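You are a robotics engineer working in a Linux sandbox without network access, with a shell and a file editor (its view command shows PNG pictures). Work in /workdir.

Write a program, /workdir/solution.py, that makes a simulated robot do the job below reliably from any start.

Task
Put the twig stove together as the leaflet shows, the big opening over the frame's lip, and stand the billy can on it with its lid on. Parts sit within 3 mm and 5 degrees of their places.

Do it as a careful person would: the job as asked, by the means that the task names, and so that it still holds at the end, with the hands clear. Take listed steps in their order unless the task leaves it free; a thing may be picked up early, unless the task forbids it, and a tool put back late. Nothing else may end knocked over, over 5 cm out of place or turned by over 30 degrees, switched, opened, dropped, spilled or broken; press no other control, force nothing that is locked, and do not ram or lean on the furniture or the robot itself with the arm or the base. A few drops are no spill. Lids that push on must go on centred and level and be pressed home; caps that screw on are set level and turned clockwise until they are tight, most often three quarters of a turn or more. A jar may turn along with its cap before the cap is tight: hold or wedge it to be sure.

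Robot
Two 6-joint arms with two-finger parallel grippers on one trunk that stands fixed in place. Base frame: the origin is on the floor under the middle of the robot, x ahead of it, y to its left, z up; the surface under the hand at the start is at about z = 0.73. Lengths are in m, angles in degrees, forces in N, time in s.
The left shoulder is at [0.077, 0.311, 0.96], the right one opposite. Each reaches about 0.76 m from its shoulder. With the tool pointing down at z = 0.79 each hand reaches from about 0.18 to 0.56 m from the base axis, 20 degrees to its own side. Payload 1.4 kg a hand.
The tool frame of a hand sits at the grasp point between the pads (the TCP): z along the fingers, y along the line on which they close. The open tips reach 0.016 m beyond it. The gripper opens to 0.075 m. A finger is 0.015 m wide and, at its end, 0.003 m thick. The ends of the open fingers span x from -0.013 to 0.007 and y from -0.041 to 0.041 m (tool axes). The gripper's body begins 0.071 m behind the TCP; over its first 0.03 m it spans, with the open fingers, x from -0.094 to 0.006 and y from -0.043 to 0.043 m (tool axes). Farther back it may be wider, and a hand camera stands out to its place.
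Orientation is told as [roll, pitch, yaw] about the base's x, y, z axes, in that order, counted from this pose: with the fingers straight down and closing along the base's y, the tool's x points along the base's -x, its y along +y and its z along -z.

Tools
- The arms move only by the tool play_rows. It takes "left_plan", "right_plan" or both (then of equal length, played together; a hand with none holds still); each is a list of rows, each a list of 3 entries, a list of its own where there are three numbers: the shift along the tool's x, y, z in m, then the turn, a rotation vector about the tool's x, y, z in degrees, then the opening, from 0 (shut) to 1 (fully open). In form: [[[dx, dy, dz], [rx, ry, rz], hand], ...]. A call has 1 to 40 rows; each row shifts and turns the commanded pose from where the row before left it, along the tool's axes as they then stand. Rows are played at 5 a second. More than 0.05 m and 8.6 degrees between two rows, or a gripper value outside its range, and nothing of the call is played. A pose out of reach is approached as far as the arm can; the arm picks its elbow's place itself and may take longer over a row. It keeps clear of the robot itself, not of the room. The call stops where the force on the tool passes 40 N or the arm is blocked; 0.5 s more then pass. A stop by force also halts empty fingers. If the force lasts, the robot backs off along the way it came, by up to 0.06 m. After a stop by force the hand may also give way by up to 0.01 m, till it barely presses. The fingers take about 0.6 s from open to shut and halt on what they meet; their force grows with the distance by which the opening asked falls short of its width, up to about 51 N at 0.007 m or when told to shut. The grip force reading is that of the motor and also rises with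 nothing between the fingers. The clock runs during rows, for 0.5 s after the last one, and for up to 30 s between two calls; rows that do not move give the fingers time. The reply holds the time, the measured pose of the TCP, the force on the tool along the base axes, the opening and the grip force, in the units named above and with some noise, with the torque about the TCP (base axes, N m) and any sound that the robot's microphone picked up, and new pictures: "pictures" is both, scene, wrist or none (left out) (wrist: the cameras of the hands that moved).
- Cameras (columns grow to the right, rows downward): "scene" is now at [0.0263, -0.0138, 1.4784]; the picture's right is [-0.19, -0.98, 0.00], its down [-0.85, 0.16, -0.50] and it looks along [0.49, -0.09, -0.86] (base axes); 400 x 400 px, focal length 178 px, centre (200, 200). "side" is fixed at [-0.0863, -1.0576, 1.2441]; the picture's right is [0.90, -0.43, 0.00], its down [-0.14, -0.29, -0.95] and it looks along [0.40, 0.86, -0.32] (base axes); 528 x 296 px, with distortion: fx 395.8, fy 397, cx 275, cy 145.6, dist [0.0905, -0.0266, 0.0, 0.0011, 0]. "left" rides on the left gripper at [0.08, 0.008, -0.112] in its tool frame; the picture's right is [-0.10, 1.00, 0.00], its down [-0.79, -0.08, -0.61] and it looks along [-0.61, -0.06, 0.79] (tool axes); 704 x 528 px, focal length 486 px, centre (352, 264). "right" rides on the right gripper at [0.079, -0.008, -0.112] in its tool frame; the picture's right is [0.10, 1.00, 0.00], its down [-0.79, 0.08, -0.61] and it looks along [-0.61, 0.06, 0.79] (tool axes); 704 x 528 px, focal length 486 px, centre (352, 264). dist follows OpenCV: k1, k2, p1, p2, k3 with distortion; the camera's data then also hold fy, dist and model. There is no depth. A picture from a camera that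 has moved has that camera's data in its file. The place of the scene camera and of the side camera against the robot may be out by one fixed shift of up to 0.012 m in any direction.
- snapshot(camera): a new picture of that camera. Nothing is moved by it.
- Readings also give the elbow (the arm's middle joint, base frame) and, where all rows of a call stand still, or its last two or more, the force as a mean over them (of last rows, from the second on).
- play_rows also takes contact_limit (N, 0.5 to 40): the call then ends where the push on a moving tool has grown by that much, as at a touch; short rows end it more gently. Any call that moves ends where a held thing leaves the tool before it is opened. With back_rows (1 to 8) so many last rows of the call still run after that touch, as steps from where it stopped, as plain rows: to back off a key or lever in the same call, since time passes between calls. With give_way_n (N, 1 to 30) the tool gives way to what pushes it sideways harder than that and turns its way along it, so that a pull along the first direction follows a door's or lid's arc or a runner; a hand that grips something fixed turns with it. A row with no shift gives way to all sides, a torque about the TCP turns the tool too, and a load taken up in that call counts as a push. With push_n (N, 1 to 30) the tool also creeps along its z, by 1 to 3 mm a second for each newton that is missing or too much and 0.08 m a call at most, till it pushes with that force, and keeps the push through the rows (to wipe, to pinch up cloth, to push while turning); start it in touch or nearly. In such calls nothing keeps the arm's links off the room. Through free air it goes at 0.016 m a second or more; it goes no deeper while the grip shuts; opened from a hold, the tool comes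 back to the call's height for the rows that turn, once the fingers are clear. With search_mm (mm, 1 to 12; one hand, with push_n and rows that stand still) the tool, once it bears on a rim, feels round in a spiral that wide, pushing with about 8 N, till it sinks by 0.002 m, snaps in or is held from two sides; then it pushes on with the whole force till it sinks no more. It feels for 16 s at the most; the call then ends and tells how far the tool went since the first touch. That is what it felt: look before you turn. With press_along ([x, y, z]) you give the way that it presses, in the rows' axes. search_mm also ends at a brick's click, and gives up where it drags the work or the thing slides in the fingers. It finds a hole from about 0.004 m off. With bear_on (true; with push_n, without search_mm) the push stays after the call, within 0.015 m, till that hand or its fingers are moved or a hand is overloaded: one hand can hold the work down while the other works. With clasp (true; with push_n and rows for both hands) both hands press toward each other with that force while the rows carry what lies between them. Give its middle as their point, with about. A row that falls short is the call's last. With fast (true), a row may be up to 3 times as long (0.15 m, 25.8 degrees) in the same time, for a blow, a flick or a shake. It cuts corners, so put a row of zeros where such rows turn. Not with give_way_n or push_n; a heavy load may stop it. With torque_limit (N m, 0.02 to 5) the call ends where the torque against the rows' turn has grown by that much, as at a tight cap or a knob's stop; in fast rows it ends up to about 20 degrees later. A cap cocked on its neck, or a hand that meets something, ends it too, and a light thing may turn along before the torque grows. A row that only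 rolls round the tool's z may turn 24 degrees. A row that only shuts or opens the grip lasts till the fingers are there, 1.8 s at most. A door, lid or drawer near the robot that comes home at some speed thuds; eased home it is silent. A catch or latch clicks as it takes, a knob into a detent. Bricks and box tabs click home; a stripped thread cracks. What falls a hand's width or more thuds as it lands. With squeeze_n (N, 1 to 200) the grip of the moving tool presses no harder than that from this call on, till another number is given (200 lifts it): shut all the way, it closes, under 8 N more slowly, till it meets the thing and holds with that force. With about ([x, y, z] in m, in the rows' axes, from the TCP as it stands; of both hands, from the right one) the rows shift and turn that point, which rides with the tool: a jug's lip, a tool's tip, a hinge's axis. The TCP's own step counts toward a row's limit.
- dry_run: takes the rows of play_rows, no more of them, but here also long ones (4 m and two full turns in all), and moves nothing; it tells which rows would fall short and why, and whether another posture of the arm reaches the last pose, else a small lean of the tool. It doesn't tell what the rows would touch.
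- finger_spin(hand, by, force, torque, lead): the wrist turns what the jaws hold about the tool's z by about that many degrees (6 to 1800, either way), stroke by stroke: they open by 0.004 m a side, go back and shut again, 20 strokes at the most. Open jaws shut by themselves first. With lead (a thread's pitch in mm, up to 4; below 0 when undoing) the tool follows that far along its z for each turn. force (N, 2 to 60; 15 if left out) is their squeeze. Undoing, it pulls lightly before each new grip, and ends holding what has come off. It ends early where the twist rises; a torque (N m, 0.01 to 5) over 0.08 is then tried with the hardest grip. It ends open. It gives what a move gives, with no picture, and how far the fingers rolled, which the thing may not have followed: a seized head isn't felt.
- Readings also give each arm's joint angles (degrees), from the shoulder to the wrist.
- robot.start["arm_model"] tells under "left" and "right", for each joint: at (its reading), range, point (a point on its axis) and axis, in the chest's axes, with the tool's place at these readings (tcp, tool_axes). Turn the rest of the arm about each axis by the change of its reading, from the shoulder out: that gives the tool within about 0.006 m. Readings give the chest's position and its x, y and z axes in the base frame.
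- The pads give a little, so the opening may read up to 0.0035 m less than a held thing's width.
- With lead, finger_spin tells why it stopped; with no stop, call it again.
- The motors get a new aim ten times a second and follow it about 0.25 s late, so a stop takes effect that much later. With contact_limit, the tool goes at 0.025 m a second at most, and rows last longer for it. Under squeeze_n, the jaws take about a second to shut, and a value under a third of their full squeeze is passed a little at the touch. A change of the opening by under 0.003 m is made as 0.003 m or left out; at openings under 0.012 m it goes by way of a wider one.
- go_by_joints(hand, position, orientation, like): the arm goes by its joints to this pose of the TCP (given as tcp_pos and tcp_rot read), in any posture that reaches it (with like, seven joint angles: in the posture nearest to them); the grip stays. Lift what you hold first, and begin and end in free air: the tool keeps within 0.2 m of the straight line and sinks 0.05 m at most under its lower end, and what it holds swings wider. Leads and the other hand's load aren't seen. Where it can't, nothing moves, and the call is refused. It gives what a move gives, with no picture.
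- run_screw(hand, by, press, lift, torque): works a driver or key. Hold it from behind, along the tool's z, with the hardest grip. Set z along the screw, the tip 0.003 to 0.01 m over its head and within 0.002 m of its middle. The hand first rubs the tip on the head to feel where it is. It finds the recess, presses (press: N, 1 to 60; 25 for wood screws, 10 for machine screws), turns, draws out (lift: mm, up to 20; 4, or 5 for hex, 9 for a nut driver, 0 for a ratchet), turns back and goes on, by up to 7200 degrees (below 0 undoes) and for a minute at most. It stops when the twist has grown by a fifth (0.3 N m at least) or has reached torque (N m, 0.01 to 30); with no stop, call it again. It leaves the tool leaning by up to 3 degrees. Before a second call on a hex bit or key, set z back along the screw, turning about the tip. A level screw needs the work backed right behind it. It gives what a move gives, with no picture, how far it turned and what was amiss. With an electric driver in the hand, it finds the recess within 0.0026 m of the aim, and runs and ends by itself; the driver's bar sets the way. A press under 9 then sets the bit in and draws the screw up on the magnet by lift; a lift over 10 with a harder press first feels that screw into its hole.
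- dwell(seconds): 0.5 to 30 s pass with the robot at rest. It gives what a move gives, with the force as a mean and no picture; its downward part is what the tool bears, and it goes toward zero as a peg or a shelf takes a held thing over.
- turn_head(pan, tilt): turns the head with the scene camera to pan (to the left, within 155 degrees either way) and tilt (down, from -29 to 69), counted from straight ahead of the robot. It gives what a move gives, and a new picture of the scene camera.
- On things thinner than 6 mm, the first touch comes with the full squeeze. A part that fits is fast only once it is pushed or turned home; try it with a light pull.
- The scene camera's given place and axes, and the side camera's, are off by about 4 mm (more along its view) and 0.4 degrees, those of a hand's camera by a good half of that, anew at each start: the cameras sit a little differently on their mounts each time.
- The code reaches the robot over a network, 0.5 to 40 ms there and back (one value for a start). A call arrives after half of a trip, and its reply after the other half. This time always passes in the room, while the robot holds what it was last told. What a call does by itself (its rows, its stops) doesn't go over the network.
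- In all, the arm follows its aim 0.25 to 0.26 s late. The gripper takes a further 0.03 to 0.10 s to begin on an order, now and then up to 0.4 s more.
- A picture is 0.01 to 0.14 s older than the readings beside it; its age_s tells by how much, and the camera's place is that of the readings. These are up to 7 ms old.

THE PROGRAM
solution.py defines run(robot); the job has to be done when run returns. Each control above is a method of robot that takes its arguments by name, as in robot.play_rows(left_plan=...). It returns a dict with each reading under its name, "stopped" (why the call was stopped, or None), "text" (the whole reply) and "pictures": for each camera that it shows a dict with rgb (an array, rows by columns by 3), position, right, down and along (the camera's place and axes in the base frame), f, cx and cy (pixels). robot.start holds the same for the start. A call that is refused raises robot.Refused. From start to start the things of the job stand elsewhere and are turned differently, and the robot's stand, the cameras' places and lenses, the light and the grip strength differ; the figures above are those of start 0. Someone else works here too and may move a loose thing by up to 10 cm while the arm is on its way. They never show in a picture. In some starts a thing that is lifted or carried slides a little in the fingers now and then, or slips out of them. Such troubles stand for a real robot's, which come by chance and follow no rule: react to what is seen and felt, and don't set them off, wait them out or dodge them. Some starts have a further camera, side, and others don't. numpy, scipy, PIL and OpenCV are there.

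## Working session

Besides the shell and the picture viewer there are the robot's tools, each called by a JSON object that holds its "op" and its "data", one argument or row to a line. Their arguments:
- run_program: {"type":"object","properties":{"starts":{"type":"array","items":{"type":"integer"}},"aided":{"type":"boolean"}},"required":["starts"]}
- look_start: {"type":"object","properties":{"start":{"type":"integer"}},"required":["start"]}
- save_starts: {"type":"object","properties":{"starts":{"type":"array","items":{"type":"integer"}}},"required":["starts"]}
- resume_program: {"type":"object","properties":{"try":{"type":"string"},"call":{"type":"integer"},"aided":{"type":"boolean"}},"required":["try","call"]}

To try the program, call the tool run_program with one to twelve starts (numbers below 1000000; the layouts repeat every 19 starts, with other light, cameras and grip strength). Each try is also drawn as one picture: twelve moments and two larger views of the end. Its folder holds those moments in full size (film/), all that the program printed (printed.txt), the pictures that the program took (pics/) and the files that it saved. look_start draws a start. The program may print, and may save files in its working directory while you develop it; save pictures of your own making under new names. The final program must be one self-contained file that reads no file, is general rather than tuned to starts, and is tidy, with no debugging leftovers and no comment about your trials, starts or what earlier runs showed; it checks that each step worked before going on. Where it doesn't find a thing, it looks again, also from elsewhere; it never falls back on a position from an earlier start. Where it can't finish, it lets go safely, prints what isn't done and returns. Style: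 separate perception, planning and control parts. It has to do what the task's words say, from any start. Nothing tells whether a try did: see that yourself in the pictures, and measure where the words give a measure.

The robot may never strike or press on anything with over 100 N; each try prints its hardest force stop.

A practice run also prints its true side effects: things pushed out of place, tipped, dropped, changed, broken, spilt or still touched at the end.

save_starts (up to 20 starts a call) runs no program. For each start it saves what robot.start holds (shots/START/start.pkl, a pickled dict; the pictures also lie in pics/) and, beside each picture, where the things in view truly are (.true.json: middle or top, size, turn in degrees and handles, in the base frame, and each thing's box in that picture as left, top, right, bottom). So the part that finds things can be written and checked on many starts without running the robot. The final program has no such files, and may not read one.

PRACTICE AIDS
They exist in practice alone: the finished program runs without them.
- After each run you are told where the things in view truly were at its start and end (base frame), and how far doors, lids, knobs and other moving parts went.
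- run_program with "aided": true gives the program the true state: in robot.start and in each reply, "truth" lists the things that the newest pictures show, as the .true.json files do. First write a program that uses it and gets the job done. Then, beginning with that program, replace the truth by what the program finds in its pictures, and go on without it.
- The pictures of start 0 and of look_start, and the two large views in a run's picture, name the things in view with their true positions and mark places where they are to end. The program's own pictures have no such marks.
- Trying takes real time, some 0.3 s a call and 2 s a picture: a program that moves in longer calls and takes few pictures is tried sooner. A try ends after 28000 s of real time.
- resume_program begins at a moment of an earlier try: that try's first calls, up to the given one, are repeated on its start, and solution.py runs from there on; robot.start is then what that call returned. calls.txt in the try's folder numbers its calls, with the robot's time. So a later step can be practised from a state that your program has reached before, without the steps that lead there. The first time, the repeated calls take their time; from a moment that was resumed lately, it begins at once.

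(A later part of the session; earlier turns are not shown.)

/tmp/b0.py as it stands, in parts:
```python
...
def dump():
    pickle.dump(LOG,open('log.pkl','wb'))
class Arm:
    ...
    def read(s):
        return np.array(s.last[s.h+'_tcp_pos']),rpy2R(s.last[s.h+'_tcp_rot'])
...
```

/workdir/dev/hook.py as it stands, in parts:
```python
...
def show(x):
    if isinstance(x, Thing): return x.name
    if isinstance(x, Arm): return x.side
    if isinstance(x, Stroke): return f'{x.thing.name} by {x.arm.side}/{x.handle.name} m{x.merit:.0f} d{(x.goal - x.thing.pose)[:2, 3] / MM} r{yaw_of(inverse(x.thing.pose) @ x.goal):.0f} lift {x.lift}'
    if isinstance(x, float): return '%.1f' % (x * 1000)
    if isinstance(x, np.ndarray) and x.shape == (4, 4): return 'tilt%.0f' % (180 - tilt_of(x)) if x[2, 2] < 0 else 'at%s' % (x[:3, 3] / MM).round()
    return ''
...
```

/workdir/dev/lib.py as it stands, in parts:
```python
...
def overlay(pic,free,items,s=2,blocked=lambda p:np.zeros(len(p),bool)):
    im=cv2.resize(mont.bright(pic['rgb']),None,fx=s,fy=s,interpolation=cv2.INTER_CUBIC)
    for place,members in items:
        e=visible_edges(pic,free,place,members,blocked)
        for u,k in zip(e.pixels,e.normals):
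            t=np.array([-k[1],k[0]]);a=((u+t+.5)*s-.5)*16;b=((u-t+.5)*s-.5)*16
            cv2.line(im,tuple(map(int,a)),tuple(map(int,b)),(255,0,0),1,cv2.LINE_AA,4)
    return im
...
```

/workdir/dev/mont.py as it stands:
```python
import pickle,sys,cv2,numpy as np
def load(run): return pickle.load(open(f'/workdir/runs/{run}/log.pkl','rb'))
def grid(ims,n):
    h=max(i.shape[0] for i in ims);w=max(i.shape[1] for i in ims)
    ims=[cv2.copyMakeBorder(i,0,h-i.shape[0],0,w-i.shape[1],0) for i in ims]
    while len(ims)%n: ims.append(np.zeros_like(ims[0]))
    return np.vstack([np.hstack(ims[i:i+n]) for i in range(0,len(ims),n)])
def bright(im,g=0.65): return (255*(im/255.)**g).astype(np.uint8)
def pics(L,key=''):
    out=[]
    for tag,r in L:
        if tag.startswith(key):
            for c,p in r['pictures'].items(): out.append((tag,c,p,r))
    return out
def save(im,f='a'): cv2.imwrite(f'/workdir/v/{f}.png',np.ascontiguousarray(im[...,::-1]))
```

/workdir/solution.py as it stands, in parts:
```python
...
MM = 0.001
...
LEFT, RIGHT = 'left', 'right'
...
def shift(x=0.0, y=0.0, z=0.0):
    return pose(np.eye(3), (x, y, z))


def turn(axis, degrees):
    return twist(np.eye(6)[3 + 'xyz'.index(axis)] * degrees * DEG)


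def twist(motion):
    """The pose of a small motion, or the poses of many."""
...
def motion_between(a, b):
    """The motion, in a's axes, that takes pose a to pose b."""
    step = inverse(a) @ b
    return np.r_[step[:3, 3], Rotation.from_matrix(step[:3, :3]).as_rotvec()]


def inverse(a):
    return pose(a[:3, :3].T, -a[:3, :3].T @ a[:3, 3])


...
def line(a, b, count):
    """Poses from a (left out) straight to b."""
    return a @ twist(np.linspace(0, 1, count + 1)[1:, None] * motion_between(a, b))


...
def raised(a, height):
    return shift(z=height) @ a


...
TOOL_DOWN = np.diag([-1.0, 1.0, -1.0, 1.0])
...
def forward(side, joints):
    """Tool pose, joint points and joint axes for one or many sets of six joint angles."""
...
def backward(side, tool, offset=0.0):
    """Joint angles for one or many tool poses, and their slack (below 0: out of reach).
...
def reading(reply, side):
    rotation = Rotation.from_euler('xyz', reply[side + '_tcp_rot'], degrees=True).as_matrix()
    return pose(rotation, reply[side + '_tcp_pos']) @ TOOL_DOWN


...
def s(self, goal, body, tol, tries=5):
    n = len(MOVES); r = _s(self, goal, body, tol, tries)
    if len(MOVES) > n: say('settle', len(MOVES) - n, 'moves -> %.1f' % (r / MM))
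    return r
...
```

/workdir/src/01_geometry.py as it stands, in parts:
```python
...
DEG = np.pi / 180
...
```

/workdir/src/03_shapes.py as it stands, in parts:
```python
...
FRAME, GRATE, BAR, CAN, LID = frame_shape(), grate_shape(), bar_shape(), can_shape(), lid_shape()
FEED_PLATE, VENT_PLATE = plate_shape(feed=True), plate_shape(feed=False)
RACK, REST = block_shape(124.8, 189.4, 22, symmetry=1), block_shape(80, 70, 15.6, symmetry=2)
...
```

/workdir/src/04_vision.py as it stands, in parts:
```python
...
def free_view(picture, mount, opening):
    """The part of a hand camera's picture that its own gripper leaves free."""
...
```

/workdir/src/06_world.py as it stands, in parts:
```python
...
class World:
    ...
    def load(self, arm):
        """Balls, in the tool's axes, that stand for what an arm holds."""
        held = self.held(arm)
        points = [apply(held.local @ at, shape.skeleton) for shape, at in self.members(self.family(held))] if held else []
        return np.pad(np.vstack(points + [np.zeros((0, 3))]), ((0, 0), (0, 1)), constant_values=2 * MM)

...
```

```bash
cd /workdir/dev; cat > m1.py <<'E'
from lib import *
L,M=mont.load('011_start8')
np.set_printoptions(precision=2,linewidth=220,floatmode='fixed',sign=' ')
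a,b=int(sys.argv[1]),int(sys.argv[2])
for i,m in enumerate(M):
    if a<=m['pic']<=b and m['side']=='left':
        print(i,m['pic'],'n',m['n'],'T' if m['touching'] else ' ','want',(m['aim']-m['q0'])/DEG,'dc',(m['c1']-m['c0'])/DEG,'dq',(m['q1']-m['q0'])/DEG,'lag',(m['c1']-m['q1'])/DEG)
E
OMP_NUM_THREADS=1 python3 m1.py 11 25
```

```text
19 11 n 34   want [ 30.62  -0.35 -20.65  15.23  13.00  82.68] dc [ 30.58   0.78 -20.58  15.18  13.61  83.35] dq [ 30.56  -1.07 -20.34  15.24  13.45  82.74] lag [ 0.29  0.19 -0.88  0.11  0.11  0.48]
20 11 n 27   want [ 46.11 -47.69  43.90  14.25  -4.30 -48.81] dc [ 46.11 -48.89  44.70  14.25  -4.90 -49.35] dq [ 46.28 -47.57  43.78  13.61  -4.78 -48.74] lag [ 0.13 -1.13  0.03  0.75 -0.01 -0.13]
22 11 n 57   want [-46.52  48.56 -44.03 -13.50   4.45  48.69] dc [-46.84  49.73 -44.78 -13.48   4.95  49.16] dq [-46.48  48.24 -43.32 -13.26   4.76  48.81] lag [-0.32  0.39 -1.47  0.51  0.28  0.29]
23 11 n 1   want [-0.05  0.34 -0.70 -0.21 -0.31 -0.12] dc [-0.05  0.34 -0.70 -0.81 -0.91 -0.66] dq [-0.19  0.61 -1.13 -0.36 -0.19 -0.30] lag [-0.18  0.12 -1.04  0.06 -0.45 -0.06]
24 11 n 1   want [ 0.14 -0.26  0.43  0.15 -0.12  0.18] dc [ 0.54 -1.46  1.23  0.75 -0.12  0.72] dq [ 0.31 -0.16  1.40  0.50 -0.35  0.36] lag [ 0.05 -1.19 -1.21  0.31 -0.22  0.30]
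25 11 n 2   want [-0.17 -0.11 -0.97 -0.35  0.22 -0.18] dc [-0.57 -0.11 -1.77 -0.95  0.82 -0.72] dq [-0.25 -0.12 -2.05 -0.69  0.34 -0.45] lag [-0.26 -1.18 -0.92  0.05  0.26  0.04]
26 11 n 2   want [ 0.08  0.01  1.09  0.34 -0.12  0.27] dc [ 0.39  0.17  1.89  0.94 -0.67  0.81] dq [ 0.22 -0.12  1.62  0.70 -0.32  0.51] lag [-0.10 -0.89 -0.66  0.29 -0.09  0.34]
27 13 n 2   want [-0.77  1.47 -2.87  1.12  0.63  0.58] dc [-1.08  2.54 -3.68  1.11  1.26  0.60] dq [-0.86  1.40 -3.32  1.14  0.80  0.45] lag [-0.30  0.22 -1.00  0.27  0.29  0.47]
28 13 n 1   want [ 0.10  0.07  0.46 -0.02 -0.17  0.13] dc [ 0.50  0.07  1.26 -0.21 -0.77  0.13] dq [ 0.20  0.02  1.65 -0.29 -0.40  0.43] lag [-0.01  0.27 -1.40  0.35 -0.08  0.16]
29 13 n 1   want [-0.10  0.05 -1.20  0.26  0.22 -0.30] dc [-0.50  0.05 -2.00  0.86  0.82 -0.84] dq [-0.26  0.52 -3.08  1.57  0.52 -0.43] lag [-0.25 -0.21 -0.32 -0.36  0.22 -0.25]
30 13 n 1   want [ 0.16 -0.48  1.88 -1.31 -0.30  0.12] dc [ 0.56 -1.68  2.68 -1.91 -0.90  0.66] dq [ 0.22 -0.22  2.76 -1.93 -0.59  0.24] lag [ 0.10 -1.66 -0.40 -0.34 -0.09  0.17]
31 13 n 1   want [-0.05 -0.26 -0.88  0.61  0.29 -0.12] dc [-0.31 -0.26 -1.68  1.21  0.89 -0.66] dq [-0.14 -0.57 -0.98  0.57  0.53 -0.35] lag [-0.07 -1.36 -1.10  0.30  0.27 -0.13]
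32 15 n 1   want [-0.01  0.41 -0.09  0.20 -0.18  0.24] dc [ 0.01  1.74 -0.30  0.33 -0.77  0.79] dq [-0.03  0.15  0.07 -0.11 -0.42  0.40] lag [-0.05  0.11 -1.26  0.61 -0.08  0.25]
33 15 n 1   want [ 0.01  0.26 -0.15  0.31  0.24 -0.15] dc [ 0.08  0.26 -0.15  0.91  0.84 -0.69] dq [ 0.04  0.07 -0.09  1.01  0.40 -0.31] lag [-0.01  0.30 -1.32  0.52  0.36 -0.13]
34 15 n 1   want [-0.02  0.19 -0.06 -0.70 -0.16  0.16] dc [-0.04  0.19 -0.06 -1.30 -0.76  0.70] dq [-0.05  0.46 -0.57 -0.58 -0.29  0.46] lag [-0.00  0.03 -0.80 -0.20 -0.12  0.12]
35 15 n 1   want [ 0.03 -0.27  0.51 -0.12  0.13 -0.30] dc [ 0.14 -1.47  1.31 -0.12  0.73 -0.84] dq [ 0.10  0.16  0.35  0.09  0.32 -0.52] lag [ 0.03 -1.60  0.16 -0.42  0.29 -0.20]
36 15 n 1   want [-0.07 -0.43  0.17 -0.22 -0.20  0.22] dc [-0.44 -1.63  0.17 -0.22 -0.80  0.76] dq [-0.15 -1.19  0.57 -0.20 -0.51  0.25] lag [-0.26 -2.04 -0.25 -0.43 -0.00  0.31]
37 17 n 1   want [ 0.01  0.76 -0.46  0.04  0.10 -0.04] dc [ 0.07  2.00 -1.32  0.37  0.81 -0.34] dq [-0.11 -0.03 -0.47 -0.06  0.29 -0.05] lag [-0.07 -0.04 -1.03 -0.01  0.40  0.03]
38 17 n 1   want [ 0.13  0.79  0.02  0.10 -0.19  0.01] dc [ 0.53  0.79  0.19  0.27 -0.79  0.03] dq [ 0.28  0.83 -0.52  0.49 -0.42  0.01] lag [ 0.17 -0.08 -0.33 -0.23  0.03  0.05]
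39 17 n 1   want [-0.15 -0.04  0.53 -0.39  0.23 -0.00] dc [-0.55 -0.57  1.33 -0.99  0.83 -0.01] dq [-0.18  0.04  0.93 -0.93  0.76 -0.01] lag [-0.20 -0.69  0.07 -0.30  0.10  0.05]
40 17 n 1   want [ 0.03 -0.08 -0.40  0.53 -0.53  0.00] dc [ 0.19 -0.63 -1.20  1.13 -1.13  0.02] dq [ 0.11 -0.13 -0.58  0.82 -0.89 -0.20] lag [-0.12 -1.18 -0.54  0.01 -0.13  0.27]
41 19 n 2   want [ 0.03  0.07  2.05 -2.12  0.40  0.14] dc [ 0.07  1.02  2.63 -2.58  1.00  0.73] dq [-0.05  0.06  2.80 -2.66  0.61  0.56] lag [-0.05 -0.32 -0.50 -0.04  0.26  0.39]
42 19 n 1   want [ 0.07  0.01 -0.75  0.53 -0.21 -0.42] dc [ 0.07  0.05 -1.55  1.13 -0.81 -0.95] dq [ 0.02 -0.00 -1.01  0.68 -0.40 -0.45] lag [-0.00 -0.27 -1.04  0.40 -0.16 -0.11]
43 19 n 1   want [ 0.05  0.01  0.26 -0.16  0.18  0.03] dc [ 0.05  0.05  1.06 -0.76  0.78  0.25] dq [-0.03  0.05  0.50 -0.59  0.36  0.03] lag [ 0.08 -0.28 -0.49  0.23  0.26  0.10]
44 19 n 1   want [ 0.08 -0.04 -0.24  0.43 -0.18  0.00] dc [ 0.08 -0.50 -1.04  1.03 -0.78  0.02] dq [ 0.08  0.05 -1.21  1.35 -0.31  0.04] lag [ 0.08 -0.83 -0.32 -0.09 -0.22  0.08]
45 19 n 1   want [ 0.00 -0.09  0.97 -0.93  0.12 -0.04] dc [ 0.00 -0.44  1.77 -1.53  0.72 -0.13] dq [-0.03  0.14  0.78 -0.87  0.52 -0.06] lag [ 0.12 -1.40  0.68 -0.74 -0.02  0.01]
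46 21 n 1   want [ 0.01 -0.19  0.15  0.09 -0.35  0.06] dc [ 0.05 -1.42  0.19  0.61 -0.91  0.34] dq [ 0.02 -0.62  0.69  0.15 -0.65  0.06] lag [ 0.11 -2.17  0.14 -0.19 -0.31  0.31]
47 21 n 1   want [-0.01  0.42 -0.54 -0.05  0.30 -0.00] dc [-0.04  1.62 -1.34 -0.45  0.90 -0.01] dq [ 0.01  0.04 -0.84 -0.23  0.62  0.27] lag [ 0.05 -0.59 -0.35 -0.41 -0.04  0.03]
48 21 n 1   want [-0.02  0.39  0.30  0.17 -0.33 -0.27] dc [-0.11  0.39  1.10  0.77 -0.93 -0.81] dq [-0.02  0.03  0.71  0.59 -0.67 -0.72] lag [-0.04 -0.23  0.04 -0.23 -0.29 -0.06]
49 21 n 1   want [-0.00  0.36 -0.40 -0.42  0.34  0.45] dc [-0.01  0.36 -1.20 -1.02  0.94  0.99] dq [-0.06  0.53 -1.06 -0.65  0.51  0.81] lag [ 0.01 -0.40 -0.10 -0.60  0.14  0.12]
50 21 n 1   want [ 0.06 -0.17  0.65  0.23 -0.17 -0.36] dc [ 0.13 -1.37  1.45  0.83 -0.77 -0.90] dq [ 0.08 -0.06  1.03  0.48 -0.46 -0.51] lag [ 0.06 -1.72  0.32 -0.25 -0.18 -0.27]
51 23 n 1   want [-0.08 -0.10 -0.40 -0.16  0.21  0.18] dc [-0.38 -0.06 -1.31 -0.75  0.83  0.67] dq [-0.23 -0.15 -1.02 -0.19  0.48  0.37] lag [-0.14 -1.67  0.15 -0.82  0.15  0.08]
52 23 n 1   want [ 0.15  0.05  0.62  0.03 -0.28 -0.19] dc [ 0.55  0.81  1.42  0.27 -0.88 -0.73] dq [ 0.25  0.02  2.12 -0.68 -0.45 -0.48] lag [ 0.17 -0.87 -0.55  0.13 -0.28 -0.17]
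53 23 n 2   want [-0.09  0.03 -1.49  0.71  0.17  0.29] dc [-0.42  0.20 -2.29  1.31  0.77  0.83] dq [-0.22 -0.09 -2.52  1.61  0.44  0.51] lag [-0.02 -0.59 -0.32 -0.17  0.04  0.15]
54 23 n 1   want [ 0.13  0.13  1.03 -0.91 -0.28 -0.22] dc [ 0.46  0.37  1.83 -1.51 -0.88 -0.76] dq [ 0.27  0.40  1.02 -1.12 -0.50 -0.43] lag [ 0.17 -0.61  0.50 -0.56 -0.33 -0.17]
55 23 n 1   want [-0.14 -0.28  0.01  0.20  0.22  0.21] dc [-0.54 -1.48  0.01  0.80  0.82  0.75] dq [-0.25 -0.12  0.52  0.40  0.22  0.33] lag [-0.12 -1.97 -0.01 -0.16  0.26  0.26]
56 25 n 1   want [-0.06 -0.25 -0.32 -0.30 -0.02 -0.12] dc [-0.02 -0.16 -1.32 -0.76 -0.09 -0.61] dq [-0.13 -0.78 -0.68 -1.05  0.19 -0.34] lag [-0.06 -1.44 -0.45 -0.01 -0.06 -0.06]
57 25 n 2   want [ 0.07  0.53  0.36  0.74 -0.20  0.22] dc [ 0.34  1.73  1.16  1.34 -0.80  0.76] dq [ 0.23  0.27  1.87  0.98 -0.76  0.40] lag [ 0.06  0.02 -1.16  0.35 -0.10  0.30]
58 25 n 2   want [-0.16  0.26 -1.51 -0.24  0.55 -0.18] dc [-0.43  0.26 -2.31 -0.84  1.15 -0.72] dq [-0.15  0.38 -2.63 -0.40  0.58 -0.52] lag [-0.23 -0.10 -0.84 -0.09  0.47  0.10]
59 25 n 1   want [-0.01 -0.13  1.12  0.15 -0.03  0.34] dc [-0.01 -1.33  1.92  0.75 -0.28  0.88] dq [-0.06  0.01  1.65  0.43  0.08  0.67] lag [-0.19 -1.44 -0.57  0.23  0.10  0.31]
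60 25 n 1   want [ 0.05 -0.13 -0.53 -0.28 -0.12 -0.33] dc [ 0.25 -0.13 -1.33 -0.88 -0.35 -0.87] dq [ 0.03 -0.13 -1.62 -0.43 -0.06 -0.37] lag [ 0.03 -1.44 -0.28 -0.22 -0.19 -0.19]
```

```bash
cd /workdir; cat > dev/x1.py <<'E'
import pickle
np.set_printoptions(suppress=True,precision=1,linewidth=200,floatmode='fixed',sign=' ')
class Raw:
    def __init__(s,robot,side):
        s.r,s.side=robot,side;s.T=reading(robot.start,side);s.c=s.T.copy();s.log=[]
    def play(s,targets,tag=''):
        rows=[]
        for t in targets:
            m=motion_between(s.c,t);n=int(max(np.linalg.norm(m[:3])/0.03,np.linalg.norm(m[3:])/(8*DEG)))+1
            for p in line(s.c,t,n): rows.append(motion_between(s.c,p));s.c=p
        r=s.r.play_rows(**{s.side+'_plan':[[x[:3].tolist(),(x[3:]/DEG).tolist(),0.3] for x in rows]})
        s.T=reading(r,s.side);s.log.append((tag,targets,s.T,r['t'],r['stopped']))
        if r['stopped']: print('STOP',r['stopped']);s.c=s.T
    def q(s,T): return backward(s.side,T)[0]
    def f(s,q): return forward(s.side,q).tool
def foot(T,G):
    p=inverse(G)@np.r_[G[:3,3]-(0,0,.085),1]
    return np.r_[((T@p)-(G@p))[:3]/MM,Rotation.from_matrix(T[:3,:3]@G[:3,:3].T).as_rotvec()/DEG]
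def run(robot):
    d=Raw(robot,LEFT);rng=np.random.default_rng(0);A=np.array([.6,1.5,1.2,.9,.9,.9])*DEG
    P=[shift(.45,.25,.96)@turn('y',-10)@TOOL_DOWN,shift(.58,.15,.95)@turn('z',-20)@turn('y',-43)@TOOL_DOWN,shift(.36,.3,.95)@turn('z',60)@TOOL_DOWN]
    for k,T0 in enumerate(P):
        print('posture',d.q(T0)/DEG);d.play([raised(T0,.02),raised(T0,.02)],'go');lag=d.q(d.c)-d.q(d.T)
        for rep in range(5):
            G=T0@twist(rng.normal(size=6)*np.repeat([2*MM,.7*DEG],3));q=d.q(G);dq=d.q(raised(G,-.008))-q;s=np.sign(d.q(raised(T0,-.02))-d.q(T0))
            pre=q-s*np.maximum(abs(dq),A);o=''
            for it in range(3):
                d.play([d.f(pre+lag)]*2+[d.f((pre+q)/2+lag),d.f(q+lag),d.f(q+lag)],'A');lag=d.q(d.c)-d.q(d.T);o+=str(foot(d.T,G))
            print('A',o);o=''
            for h in (.004,.008,.016):
                d.play([d.f(d.q(raised(G,-h))+lag)]*2,'down');o+=str(foot(d.T,raised(G,-h)))
            print('   down',o)
        for rep in range(4):
            G=T0@twist(rng.normal(size=6)*np.repeat([2*MM,.7*DEG],3));q=d.q(G);o=''
            for it in range(6):
                d.play([d.f(d.q(d.c)+(q-d.q(d.T))*(1 if it==0 else .8))]*2,'B');o+=str(foot(d.T,G)[:3])
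            print('B',o,foot(d.T,G)[3:])
    pickle.dump(d.log,open('log.pkl','wb'))
E
cat src/01* src/02* > solution.py; sed -n '/^def reading/,/^def miss/p' src/08* | head -4 >> solution.py; cat dev/x1.py >> solution.py; python3 -c "import ast;ast.parse(open('solution.py').read())"; tail -50 solution.py | head -12
```

```text
    finger = FINGER_BALLS + (0, opening * FULL_OPENING / 2, 0, 0)
    hand = np.vstack([finger, finger * (1, -1, 1, 1), HAND_BALLS, np.reshape(load, (-1, 4))])
    elbow, wrist, centre = (chain.points[..., k, :] for k in (2, 3, 4))
    links = [elbow + (wrist - elbow) * t for t in (0, 0.25, 0.5, 0.75, 1)]
    links.append(centre + 0.056 * chain.axes[..., 4, :])
    centres = np.concatenate([apply(chain.tool, hand[:, :3]), np.stack(links, -2)], -2)
    return centres, np.r_[hand[:, 3], 0.06, 0.05, 0.045, 0.045, 0.042, 0.04]

def reading(reply, side):
    rotation = Rotation.from_euler('xyz', reply[side + '_tcp_rot'], degrees=True).as_matrix()
    return pose(rotation, reply[side + '_tcp_pos']) @ TOOL_DOWN
```

{"op": "run_program", "data": {
  "starts": [8],
  "aided": true
}}

```text
start 8: the program ran to its end; ended at 188 s after 165 calls; force stops 0; side effects: none; picture: runs/012_start8/film.png
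truly, at the start (base frame, m): stove frame middle [0.493, 0.111, 0.78], turned -88.0 degrees; fire grate middle [0.361, -0.056, 0.749], turned -21.0 degrees; feed plate middle [0.371, 0.32, 0.786], turned -101.0 degrees; vent plate middle [0.421, 0.311, 0.786], turned -101.0 degrees; vent plate middle [0.47, 0.302, 0.786], turned -101.0 degrees; vent plate middle [0.519, 0.292, 0.786], turned -101.0 degrees; pot bar middle [0.323, 0.147, 0.747], turned -107.0 degrees; pot bar middle [0.363, 0.134, 0.747], turned -107.0 degrees; billy can middle [0.496, -0.14, 0.764], turned 80.0 degrees; billy lid middle [0.359, -0.212, 0.745], turned 77.0 degrees; plate holder middle [0.447, 0.306, 0.741], turned -101.0 degrees; bar rest middle [0.343, 0.14, 0.738], turned -107.0 degrees; drier end middle [0.542, 0.492, 0.828], turned -90.0 degrees; flower head middle [0.307, 0.51, 0.738], turned -95.0 degrees; flower head middle [0.37, 0.51, 0.738], turned -86.0 degrees; flower head middle [0.433, 0.51, 0.738], turned 93.0 degrees
truly, at the end (base frame, m): stove frame middle [0.493, 0.111, 0.78], turned -88.0 degrees; fire grate middle [0.361, -0.056, 0.749], turned -21.0 degrees; feed plate middle [0.371, 0.32, 0.786], turned -101.0 degrees; vent plate middle [0.421, 0.311, 0.786], turned -101.0 degrees; vent plate middle [0.47, 0.302, 0.786], turned -101.0 degrees; vent plate middle [0.519, 0.292, 0.786], turned -101.0 degrees; pot bar middle [0.323, 0.147, 0.747], turned -107.0 degrees; pot bar middle [0.363, 0.134, 0.747], turned -107.0 degrees; billy can middle [0.496, -0.14, 0.764], turned 80.0 degrees; billy lid middle [0.359, -0.212, 0.745], turned 77.0 degrees; plate holder middle [0.447, 0.306, 0.741], turned -101.0 degrees; bar rest middle [0.343, 0.14, 0.738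], turned -107.0 degrees; drier end middle [0.542, 0.492, 0.828], turned -90.0 degrees; flower head middle [0.37, 0.51, 0.738], turned -86.0 degrees; flower head middle [0.307, 0.51, 0.738], turned -95.0 degrees; flower head middle [0.433, 0.51, 0.738], turned 93.0 degrees
 -0.1][ 1.2 -0.1  5.4 -0.0 -0.6 -0.1]
   down [-0.8  0.2  1.1  0.1  0.0 -0.1][ 0.2  0.2  2.3  0.1 -0.1 -0.1][ 0.1  0.7  2.2  0.1  0.0  0.0]
A [ 1.5  2.3 -0.8  0.3 -0.0  0.3][ 0.3  0.7  0.0  0.1  0.1  0.0][-0.8  0.2 -3.0  0.0  0.2 -0.1]
   down [-0.8 -0.1  0.9  0.0  0.2 -0.1][ 0.2 -0.7  3.8 -0.1 -0.1 -0.2][ 0.6 -0.3  5.4 -0.1 -0.3 -0.2]
A [ 0.3 -3.4  2.7 -0.1 -0.2 -0.4][-0.8 -1.0 -1.3  0.0 -0.1  0.1][-0.4  2.2  2.4 -0.2  0.0  0.1]
   down [-0.4  0.4  0.6 -0.1  0.1 -0.1][-0.4  0.4  0.1 -0.1  0.1 -0.1][-0.6  0.5  1.4 -0.1  0.1 -0.1]
B [ 0.4  2.3 -4.8][ 0.8  0.1 -0.9][ 0.7 -0.0 -1.0][ 0.4 -0.1 -1.0][ 0.3 -0.1 -1.0][-0.3  0.2 -1.3] [ 0.1  0.1  0.1]
B [-2.1 -0.6 -3.3][-1.7  0.4 -2.4][-0.9  0.7 -1.9][ 1.4 -0.0 -0.3][ 0.2 -0.1 -0.0][-2.2  0.1 -0.8] [ 0.2  0.4 -0.0]
B [ 1.9  1.0 -0.0][ 1.0 -0.8  1.1][-0.8 -0.6 -0.8][-0.8 -0.6 -0.7][-0.7 -0.4 -0.7][ 0.3  0.2  2.9] [ 0.0 -0.1 -0.1]
B [ 1.8  0.4  7.7][ 2.0  0.4  4.5][ 0.4 -0.2  1.5][ 0.4 -0.3  1.4][-1.8  0.4 -3.2][-1.0  0.2 -2.5] [ 0.1  0.3 -0.0]
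posture [  6.7  11.7  98.5  69.8   0.0  53.3]
A [ 0.2 -1.1  4.8 -0.0 -0.7  0.4][ 2.5  0.0  1.9  0.0 -0.5  0.3][-1.8 -0.3 -1.1 -0.1  0.1 -0.2]
   down [-0.7 -0.2  0.1 -0.1  0.1 -0.2][ 0.2  0.2  0.5 -0.1  0.1 -0.1][-0.9 -0.1  0.0 -0.0  0.2 -0.2]
A [ 0.6  1.0  0.8  0.1 -0.0  0.0][-0.0 -0.5 -0.6 -0.1  0.2 -0.1][-0.1 -0.0 -0.2 -0.1 -0.1  0.0]
   down [ 0.4  0.2 -0.6 -0.1 -0.2  0.0][ 0.8 -0.3  1.2 -0.1 -0.3  0.0][ 1.1  0.3  1.4 -0.1 -0.3  0.0]
A [ 0.7  0.2  1.4 -0.0 -0.2 -0.1][ 0.3  0.7 -0.0 -0.1  0.1  0.2][-0.2  1.0 -0.9  0.3  0.1  0.2]
   down [-0.7 -0.4  0.2  0.2  0.1 -0.1][-0.5  0.1  1.5  0.2 -0.0 -0.1][-1.1 -0.1  1.4  0.2 -0.0 -0.1]
A [-0.1 -2.1  0.8 -0.1 -0.1  0.1][-0.0 -1.2  0.3 -0.1  0.0 -0.3][-0.1 -0.4 -0.7 -0.2  0.1 -0.1]
   down [-1.9  0.4 -1.4  0.1  0.4 -0.2][-0.6  0.7  0.3  0.2  0.1 -0.2][-0.5  0.8  0.5  0.2  0.1 -0.2]
A [-0.4  2.2  0.4  0.4  0.0  0.0][-0.9 -0.0 -1.3  0.0  0.1  0.0][ 0.5 -0.8 -0.2 -0.1  0.0  0.1]
   down [ 1.1 -0.2  1.8 -0.1 -0.1  0.2][ 0.7 -0.0  1.1 -0.1  0.0  0.2][ 0.3 -0.4  1.6 -0.1  0.0  0.2]
B [-2.3 -2.0 -4.2][-1.9  0.4 -3.2][ 0.1  0.8 -0.6][-0.2  0.9 -0.5][-0.6  0.4 -0.3][-0.3  0.1 -0.2] [ 0.1  0.2 -0.1]
B [-0.3  0.3 -1.7][ 0.8  0.3  1.0][ 0.5  0.2  1.0][ 0.4  0.6  1.2][ 1.6  0.1  1.1][ 1.1  0.1  1.0] [ 0.1 -0.3 -0.0]
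B [ 1.3 -0.3  3.0][ 0.5 -0.3  1.7][ 0.4 -0.2  0.3][ 0.4 -0.2  0.2][ 0.0 -0.2 -0.2][-0.1 -0.1 -0.3] [-0.0  0.2  0.1]
B [-4.1 -0.1 -3.3][-0.3  0.3 -0.9][-0.4  0.3 -0.9][ 0.7  0.6  0.6][-0.1  0.2  0.1][-0.1  0.2  0.1] [-0.0  0.0 -0.1]
```

```bash
cd /workdir; cat runs/012_start8/printed.txt
```

```text
posture [-7.0 27.7 73.6 68.7  1.2  6.9]
A [ 1.1 -0.6 -4.0 -0.1  0.5  0.1][ 0.4 -0.2 -2.1  0.1  0.4 -0.0][ 0.9  0.7 -0.7  0.0 -0.1 -0.1]
   down [-1.0  0.2  0.5  0.1  0.2 -0.1][-0.5  0.1  1.5  0.1  0.1 -0.1][-0.9 -0.5  2.0  0.1  0.1 -0.2]
A [-0.6 -1.2  0.7 -0.2  0.1 -0.2][-0.2  0.3  0.4  0.1 -0.1  0.1][ 0.6  0.5  0.9  0.2 -0.1  0.2]
   down [ 0.3  0.2 -0.5  0.0  0.0  0.1][ 1.0  0.1 -0.9  0.0 -0.1  0.1][-0.3  0.1 -1.8  0.0  0.1  0.1]
A [ 1.1  0.3  1.7  0.0 -0.1 -0.1][-2.4 -0.1 -4.3  0.0  0.5 -0.2][ 1.1 -0.6  1.0 -0.2 -0.3  0.1]
   down [-0.0 -1.1  0.6 -0.1 -0.0  0.1][ 1.0 -0.9  0.6 -0.1 -0.2  0.1][ 1.4 -1.5  0.8 -0.1 -0.2  0.1]
A [ 0.5 -2.3  0.2  0.1 -0.2  0.4][-0.4  1.1  1.6 -0.1  0.2 -0.3][ 0.6  0.2  0.1  0.0 -0.0 -0.2]
   down [-0.4  0.4 -1.7  0.0  0.2  0.0][-0.3  0.1 -1.1  0.0  0.2  0.0][-0.3 -0.1 -1.5  0.0  0.2  0.0]
A [ 0.7  0.8 -0.6 -0.1 -0.1 -0.1][-0.7  0.1  1.0  0.0  0.1  0.2][-0.1 -0.0 -1.7  0.0 -0.2  0.2]
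   down [ 0.3  0.1  1.8 -0.1 -0.3  0.1][ 0.1  0.4  1.6  0.0 -0.2 -0.1][ 0.3  0.4  2.8  0.0 -0.2 -0.0]
B [-0.1 -0.7  2.4][-1.1 -0.2 -0.2][ 0.3  0.0  0.5][-0.1 -0.1 -0.3][-0.4 -0.2 -0.3][-0.3 -0.2 -0.3] [-0.2  0.2  0.0]
B [ 1.8  0.8 -1.7][-1.2  0.3 -3.6][-2.0  0.8 -3.3][ 0.4 -0.9  0.2][ 1.3 -0.4  0.7][ 1.3 -0.3  0.7] [-0.1 -0.2 -0.1]
B [-1.8  0.1  3.2][ 0.3 -0.1  3.7][ 0.6  1.2  0.4][ 1.0  0.5 -0.0][ 0.3 -0.5 -1.0][-0.2  0.1 -0.6] [ 0.1  0.3  0.2]
B [-0.9 -0.2 -5.3][-1.4  0.2 -2.4][ 0.1 -0.1 -0.6][-0.2  0.3 -0.5][ 0.0  0.1 -0.4][ 0.0 -0.1 -0.3] [-0.0 -0.0  0.1]
posture [-15.4  31.8  78.4  26.8  -3.1  -3.4]
A [ 0.5 -1.4  3.3 -0.2 -0.3 -0.2][ 0.1 -1.4 -2.0 -0.1  0.1 -0.2][ 0.8  0.3 -2.0  0.0  0.0  0.1]
   down [-2.2  0.2 -2.5  0.2  0.4 -0.0][-0.7 -0.4  0.3  0.0  0.0 -0.0][-0.7 -0.5  2.0 -0.0 -0.1 -0.0]
A [ 0.6  0.0  3.4 -0.1 -0.4  0.1][-0.5  0.4  0.4  0.2  0.3  0.0][ 0.5 -0.2 -2.0 -0.0  0.1 -0.0]
   down [-1.3  0.2 -0.3  0.0  0.4 -0.1][-1.3 -0.0  0.3 -0.0  0.3 -0.1][-1.1  0.3  1.3  0.0  0.2 -0.0]
A [-1.8 -1.7 -2.2 -0.2  0.4  0.0][-1.5 -0.4 -2.6  0.1  0.2 -0.1][ 1.2 -0.1  5.4 -0.0 -0.6 -0.1]
   down [-0.8  0.2  1.1  0.1  0.0 -0.1][ 0.2  0.2  2.3  0.1 -0.1 -0.1][ 0.1  0.7  2.2  0.1  0.0  0.0]
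A [ 1.5  2.3 -0.8  0.3 -0.0  0.3][ 0.3  0.7  0.0  0.1  0.1  0.0][-0.8  0.2 -3.0  0.0  0.2 -0.1]
   down [-0.8 -0.1  0.9  0.0  0.2 -0.1][ 0.2 -0.7  3.8 -0.1 -0.1 -0.2][ 0.6 -0.3  5.4 -0.1 -0.3 -0.2]
A [ 0.3 -3.4  2.7 -0.1 -0.2 -0.4][-0.8 -1.0 -1.3  0.0 -0.1  0.1][-0.4  2.2  2.4 -0.2  0.0  0.1]
   down [-0.4  0.4  0.6 -0.1  0.1 -0.1][-0.4  0.4  0.1 -0.1  0.1 -0.1][-0.6  0.5  1.4 -0.1  0.1 -0.1]
B [ 0.4  2.3 -4.8][ 0.8  0.1 -0.9][ 0.7 -0.0 -1.0][ 0.4 -0.1 -1.0][ 0.3 -0.1 -1.0][-0.3  0.2 -1.3] [ 0.1  0.1  0.1]
B [-2.1 -0.6 -3.3][-1.7  0.4 -2.4][-0.9  0.7 -1.9][ 1.4 -0.0 -0.3][ 0.2 -0.1 -0.0][-2.2  0.1 -0.8] [ 0.2  0.4 -0.0]
B [ 1.9  1.0 -0.0][ 1.0 -0.8  1.1][-0.8 -0.6 -0.8][-0.8 -0.6 -0.7][-0.7 -0.4 -0.7][ 0.3  0.2  2.9] [ 0.0 -0.1 -0.1]
B [ 1.8  0.4  7.7][ 2.0  0.4  4.5][ 0.4 -0.2  1.5][ 0.4 -0.3  1.4][-1.8  0.4 -3.2][-1.0  0.2 -2.5] [ 0.1  0.3 -0.0]
posture [  6.7  11.7  98.5  69.8   0.0  53.3]
A [ 0.2 -1.1  4.8 -0.0 -0.7  0.4][ 2.5  0.0  1.9  0.0 -0.5  0.3][-1.8 -0.3 -1.1 -0.1  0.1 -0.2]
   down [-0.7 -0.2  0.1 -0.1  0.1 -0.2][ 0.2  0.2  0.5 -0.1  0.1 -0.1][-0.9 -0.1  0.0 -0.0  0.2 -0.2]
A [ 0.6  1.0  0.8  0.1 -0.0  0.0][-0.0 -0.5 -0.6 -0.1  0.2 -0.1][-0.1 -0.0 -0.2 -0.1 -0.1  0.0]
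   down [ 0.4  0.2 -0.6 -0.1 -0.2  0.0][ 0.8 -0.3  1.2 -0.1 -0.3  0.0][ 1.1  0.3  1.4 -0.1 -0.3  0.0]
A [ 0.7  0.2  1.4 -0.0 -0.2 -0.1][ 0.3  0.7 -0.0 -0.1  0.1  0.2][-0.2  1.0 -0.9  0.3  0.1  0.2]
   down [-0.7 -0.4  0.2  0.2  0.1 -0.1][-0.5  0.1  1.5  0.2 -0.0 -0.1][-1.1 -0.1  1.4  0.2 -0.0 -0.1]
A [-0.1 -2.1  0.8 -0.1 -0.1  0.1][-0.0 -1.2  0.3 -0.1  0.0 -0.3][-0.1 -0.4 -0.7 -0.2  0.1 -0.1]
   down [-1.9  0.4 -1.4  0.1  0.4 -0.2][-0.6  0.7  0.3  0.2  0.1 -0.2][-0.5  0.8  0.5  0.2  0.1 -0.2]
A [-0.4  2.2  0.4  0.4  0.0  0.0][-0.9 -0.0 -1.3  0.0  0.1  0.0][ 0.5 -0.8 -0.2 -0.1  0.0  0.1]
   down [ 1.1 -0.2  1.8 -0.1 -0.1  0.2][ 0.7 -0.0  1.1 -0.1  0.0  0.2][ 0.3 -0.4  1.6 -0.1  0.0  0.2]
B [-2.3 -2.0 -4.2][-1.9  0.4 -3.2][ 0.1  0.8 -0.6][-0.2  0.9 -0.5][-0.6  0.4 -0.3][-0.3  0.1 -0.2] [ 0.1  0.2 -0.1]
B [-0.3  0.3 -1.7][ 0.8  0.3  1.0][ 0.5  0.2  1.0][ 0.4  0.6  1.2][ 1.6  0.1  1.1][ 1.1  0.1  1.0] [ 0.1 -0.3 -0.0]
B [ 1.3 -0.3  3.0][ 0.5 -0.3  1.7][ 0.4 -0.2  0.3][ 0.4 -0.2  0.2][ 0.0 -0.2 -0.2][-0.1 -0.1 -0.3] [-0.0  0.2  0.1]
B [-4.1 -0.1 -3.3][-0.3  0.3 -0.9][-0.4  0.3 -0.9][ 0.7  0.6  0.6][-0.1  0.2  0.1][-0.1  0.2  0.1] [-0.0  0.0 -0.1]
```

```bash
cd /workdir/dev; cat > show.py <<'E'
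"""usage: show.py RUN n1 n2 ... : overlays of the estimated poses on the logged pictures"""
from lib import *
import os
L,M=mont.load(sys.argv[1]);R={r['n']:r for r in L if 'n' in r}
SH={'frame':FRAME,'lid':LID,'billy can':CAN,'plate holder':RACK,'bar rest':REST,'grate':GRATE,'feed plate':FEED_PLATE,'vent plate':VENT_PLATE,'pot bar':BAR}
ims=[];S=float(os.environ.get('S',1));raw=os.environ.get('RAW')
for n in map(int,sys.argv[2:]):
    r=R[n];pic={**r['pic'],'rgb':cv2.imdecode(r['pic']['rgb'],1)};free=free_view(pic,r['mount'],r['opening'])
    mem=[(SH[nm],inverse(r['cam'])@p) for nm,p,lost in r['poses'] if not lost]
    im=overlay(pic,free,[(np.eye(4),mem)] if mem and not raw else [],S)
    cv2.putText(im,'#%d %s'%(n,r['side']),(5,18),0,.6,(255,255,0),2);ims.append(im);print(n,r['side'],r['fits'])
mont.save(mont.grid(ims,int(os.environ.get('N',min(len(ims),2 if len(ims)<5 else 3)))))
E
OMP_NUM_THREADS=1 python3 show.py 011_start8 36 38 41 42 43 44
```

```text
36 left ['holder*:0.82n289 d3.7,0.6', 'plate:0.85n75 d1.2,0.5']
38 left ['holder*:0.82n293 d1.1,0.2', 'plate:0.71n106 d4.6,2.9']
41 left ['holder*:0.64n237 d0.2,0.0', 'plate:0.66n76 d2.2,1.3']
42 left ['plate:0.66n52 d15.4,3.7', 'holder*:0.56/0.72n173 d11.1,6.6']
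43 left ['frame*:0.97n19 d3.7,0.3', 'plate:0.96n54 d1.2,0.4', 'lid:0.79n168 d1.6,0.1', 'can:0.77n339 d1.6,0.2']
44 right ['frame*:0.83n1303 d4.0,0.3', 'plate:0.39/0.62n151 False', 'holder*:0.91n105 d4.9,0.3', 'frame:0.86n740 d2.2,0.6']
```

View /workdir/v/a.png

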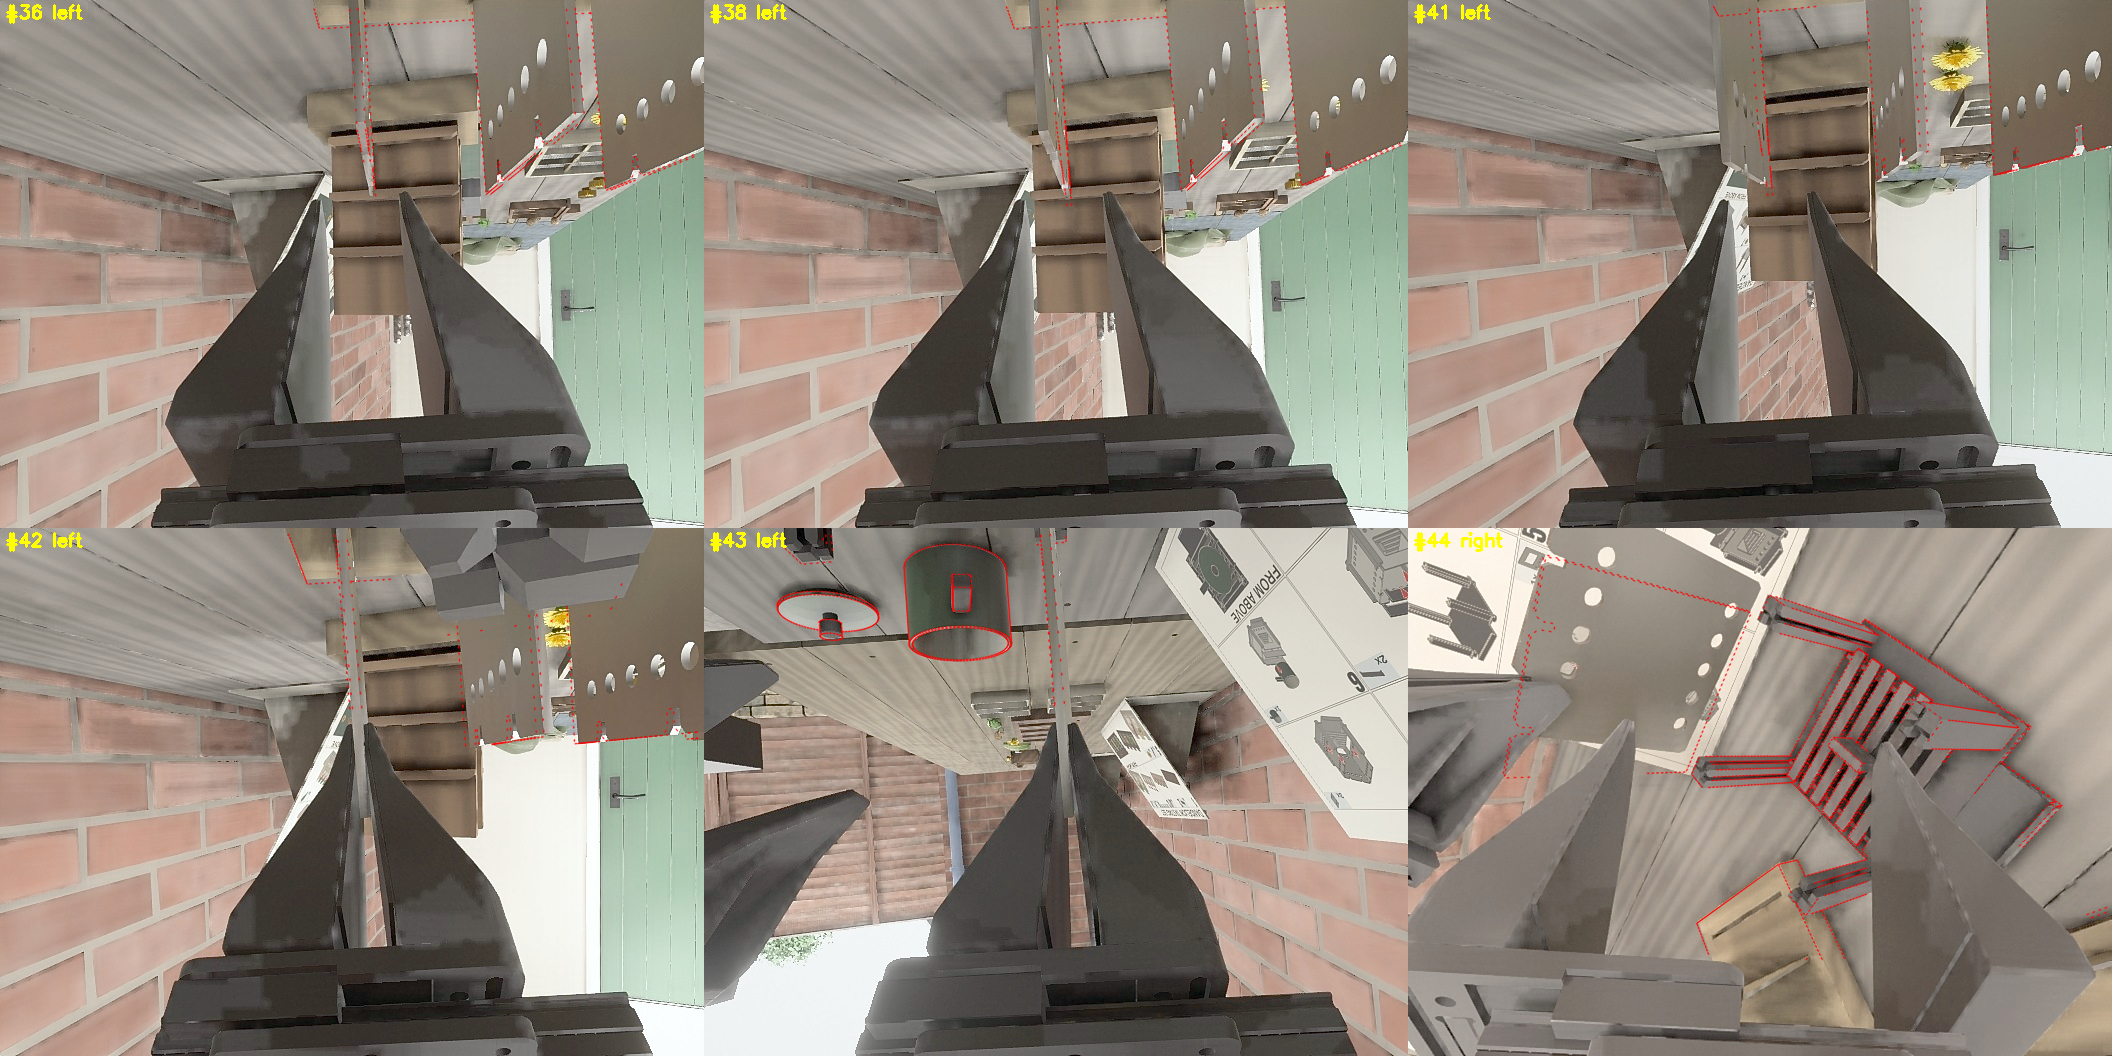

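```bash
cd /workdir; ls runs/012_start8 runs/011_start8 | head -40; head -c 600 runs/011_start8/calls.txt; tail -3 runs/011_start8/calls.txt | cut -c1-400; python3 - <<'E'
import pickle
L,M=pickle.load(open('/workdir/runs/011_start8/log.pkl','rb'))
r=[r for r in L if 'n' in r][35]
print(r['truth'][:3]);print(M[70]['reply'])
E
sed -n '150,400p' runs/011_start8/printed.txt | grep -v '#' | cut -c1-200 | tail -50
```

```text
runs/011_start8:
calls.txt
film
film.png
log.pkl
pics
printed.txt
solution.py

runs/012_start8:
calls.txt
film
film.png
log.pkl
pics
printed.txt
solution.py
1 2.8 s play_rows
2 7.8 s play_rows
3 8.9 s turn_head
4 15.8 s play_rows
5 15.8 s snapshot
6 24.5 s play_rows
7 24.6 s snapshot
8 29.6 s play_rows
9 29.6 s snapshot
10 33.6 s play_rows
11 33.6 s snapshot
12 38.4 s play_rows
13 38.4 s snapshot
14 46.7 s play_rows
15 46.7 s snapshot
16 55.8 s play_rows
17 55.9 s snapshot
18 60.9 s play_rows
19 60.9 s snapshot
20 68.4 s play_rows
21 72.2 s play_rows
22 72.2 s snapshot
23 74.6 s play_rows
24 75.7 s play_rows
25 75.8 s snapshot
26 78.8 s play_rows
27 79.9 s play_rows
28 81.1 s play_rows
29 82.2 s play_rows
30 83.8 s play_rows
31 85.7 s play_rows
32441 710.0 s snapshot
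442 718.5 s play_rows
443 725.3 s play_rows
[{'name': 'stove frame', 'centre': [0.493, 0.111, 0.78], 'size': [0.124, 0.16, 0.1], 'yaw': -88.0, 'tilt': 0, 'foot_top_z': [0.73, 0.83]}, {'name': 'fire grate', 'centre': [0.511, 0.112, 0.761], 'size': [0.098, 0.098, 0.038], 'yaw': 92.0, 'tilt': 0, 'foot_top_z': [0.742, 0.78]}, {'name': 'feed plate', 'centre': [0.371, 0.32, 0.786], 'size': [0.099, 0.002, 0.1], 'yaw': -101.0, 'tilt': 2, 'foot_top_z': [0.736, 0.836]}]
{'stopped': None, 't': 218.9, 'left_tcp_pos': [0.5127, 0.2672, 0.8703], 'left_tcp_rot': [-10.6, -53.1, 87.4], 'left_contact_force': [0.7, -0.5, -0.6], 'left_mean force': [1.21, -1.0, -0.07], 'left_moment': [-0.01, 0.0, -0.01], 'left_grip_width': 0.0238, 'left_grip_force': 0.2, 'left_joint angles': [18.0, 43.5, 0.0, 77.3, 62.3, 143.8, 101.7], 'left_elbow': [0.252, 0.2379, 1.151], 'right_tcp_pos': [0.43, 0.0194, 0.883], 'right_tcp_rot': [27.8, -42.0, 22.9], 'right_contact_force': [-0.4, -0.8, 0.0], 'right_mean force': [-0.13, -0.31, 0.04], 'right_moment': [-0.04, 0.02, -0.02], 'right_grip_width': 0.075, 'right_grip_force': 0.0, 'right_joint angles': [33.2, 25.5, 0.0, 107.7, 1.3, 69.3, 8.2], 'right_elbow': [0.172, -0.2271, 1.1982], "left joints allow a turn about the tool's z of": [230.0, -10.0], 'chest position': [-0.0001, -0.0002, 0.9599], 'chest axes': [[1.0, 0.0, 0.0], [0.0, 1.0, 0.0], [0.0, 0.0, 1.0]], 'head pan, tilt': [0.0, 58.0]}
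 683    = err [-0.6  1.2 92.6] [ 0.3 -0.   0.3]
 683   lower left vent plate frame at[ 0. 52. 12.] 74.0
 693    = err [-11.3  -5.2  91. ] [-0.5  5.7  2.4]
Trying again: the vent plate does not go in.
 694  place left vent plate  at[ 0. 52. 12.]
 728   align left vent plate frame at[ 0. 52. 12.] 100.0 1.5
 752    settle 5 moves -> 5.8
 762    settle 3 moves -> 0.8
 776    settle 5 moves -> 2.0
 789    settle 5 moves -> 2.0
 793    = err [ 0.6  1.5 97.7] [0.6 0.2 0.5]
 793   align left vent plate frame at[ 0. 52. 12.] 92.0 0.7
 801    settle 5 moves -> 2.4
 815    settle 5 moves -> 1.7
 827    settle 5 moves -> 3.2
 841    settle 5 moves -> 1.6
 844    = err [ 0.9  2.  94.8] [-0.2 -0.1  0.3]
 844   lower left vent plate frame at[ 0. 52. 12.] 74.0
 853    = err [-0.3 -0.3 85.2] [-0.9  0.3  0. ]
 853   align left vent plate frame at[ 0. 52. 12.] 92.0 0.7
 864    settle 5 moves -> 3.4
 870    settle 1 moves -> 0.4
 874    = err [ 0.1  0.5 92.3] [0.1 0.1 0.1]
 874   lower left vent plate frame at[ 0. 52. 12.] 74.0
 883    = err [ 0.3  0.5 72. ] [0.3 0.  0.1]
 883   lower left vent plate frame at[ 0. 52. 12.] 5.0
 892    = err [-0.9  2.2  9.7] [ 1.4  0.1 -0.3]
 897   settle 2 moves -> 0.7
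 897   lower left vent plate frame at[ 0. 52. 12.] -3.0
 906    = err [-2.   1.3  4.2] [-0.1  0.2 -0.4]
 906   lower left vent plate frame at[ 0. 52. 12.] -12.0
 917    = err [-2.1 -1.2  4.6] [-1.7  0.2 -0.4]
 917   lower left vent plate frame at[ 0. 52. 12.] -25.0
 929    = err [-3.8 -0.4  5.4] [-1.3  0.6 -0.4]
 939   = err [-6.  -0.5  0.2] [-0.3  2.1 -2.8]
Trying again: the vent plate is not seated.
 939  pick left vent plate tilt43
 939   grasp left vent plate tilt43
 942    settle 1 moves -> 1.2
 946    settle 2 moves -> 0.8
Trying again: the left arm does not reach that far.
 952  place left vent plate  at[52. -0. 12.]
 987   align left vent plate frame at[52. -0. 12.] 100.0 1.5
 994    !! stopped in row 11 (left hand): the arm was blocked; the commanded pose is now the measured one []
Trying again: the left arm stopped: stopped in row 11 (left hand): the arm was blocked; the commanded pose is now the measured one.
 994  place left vent plate  at[52. -0. 12.]
1032   align left vent plate frame at[52. -0. 12.] 100.0 1.5
1054    settle 4 moves -> 0.9
Trying again: the frame is not where it was.
1076  end
```

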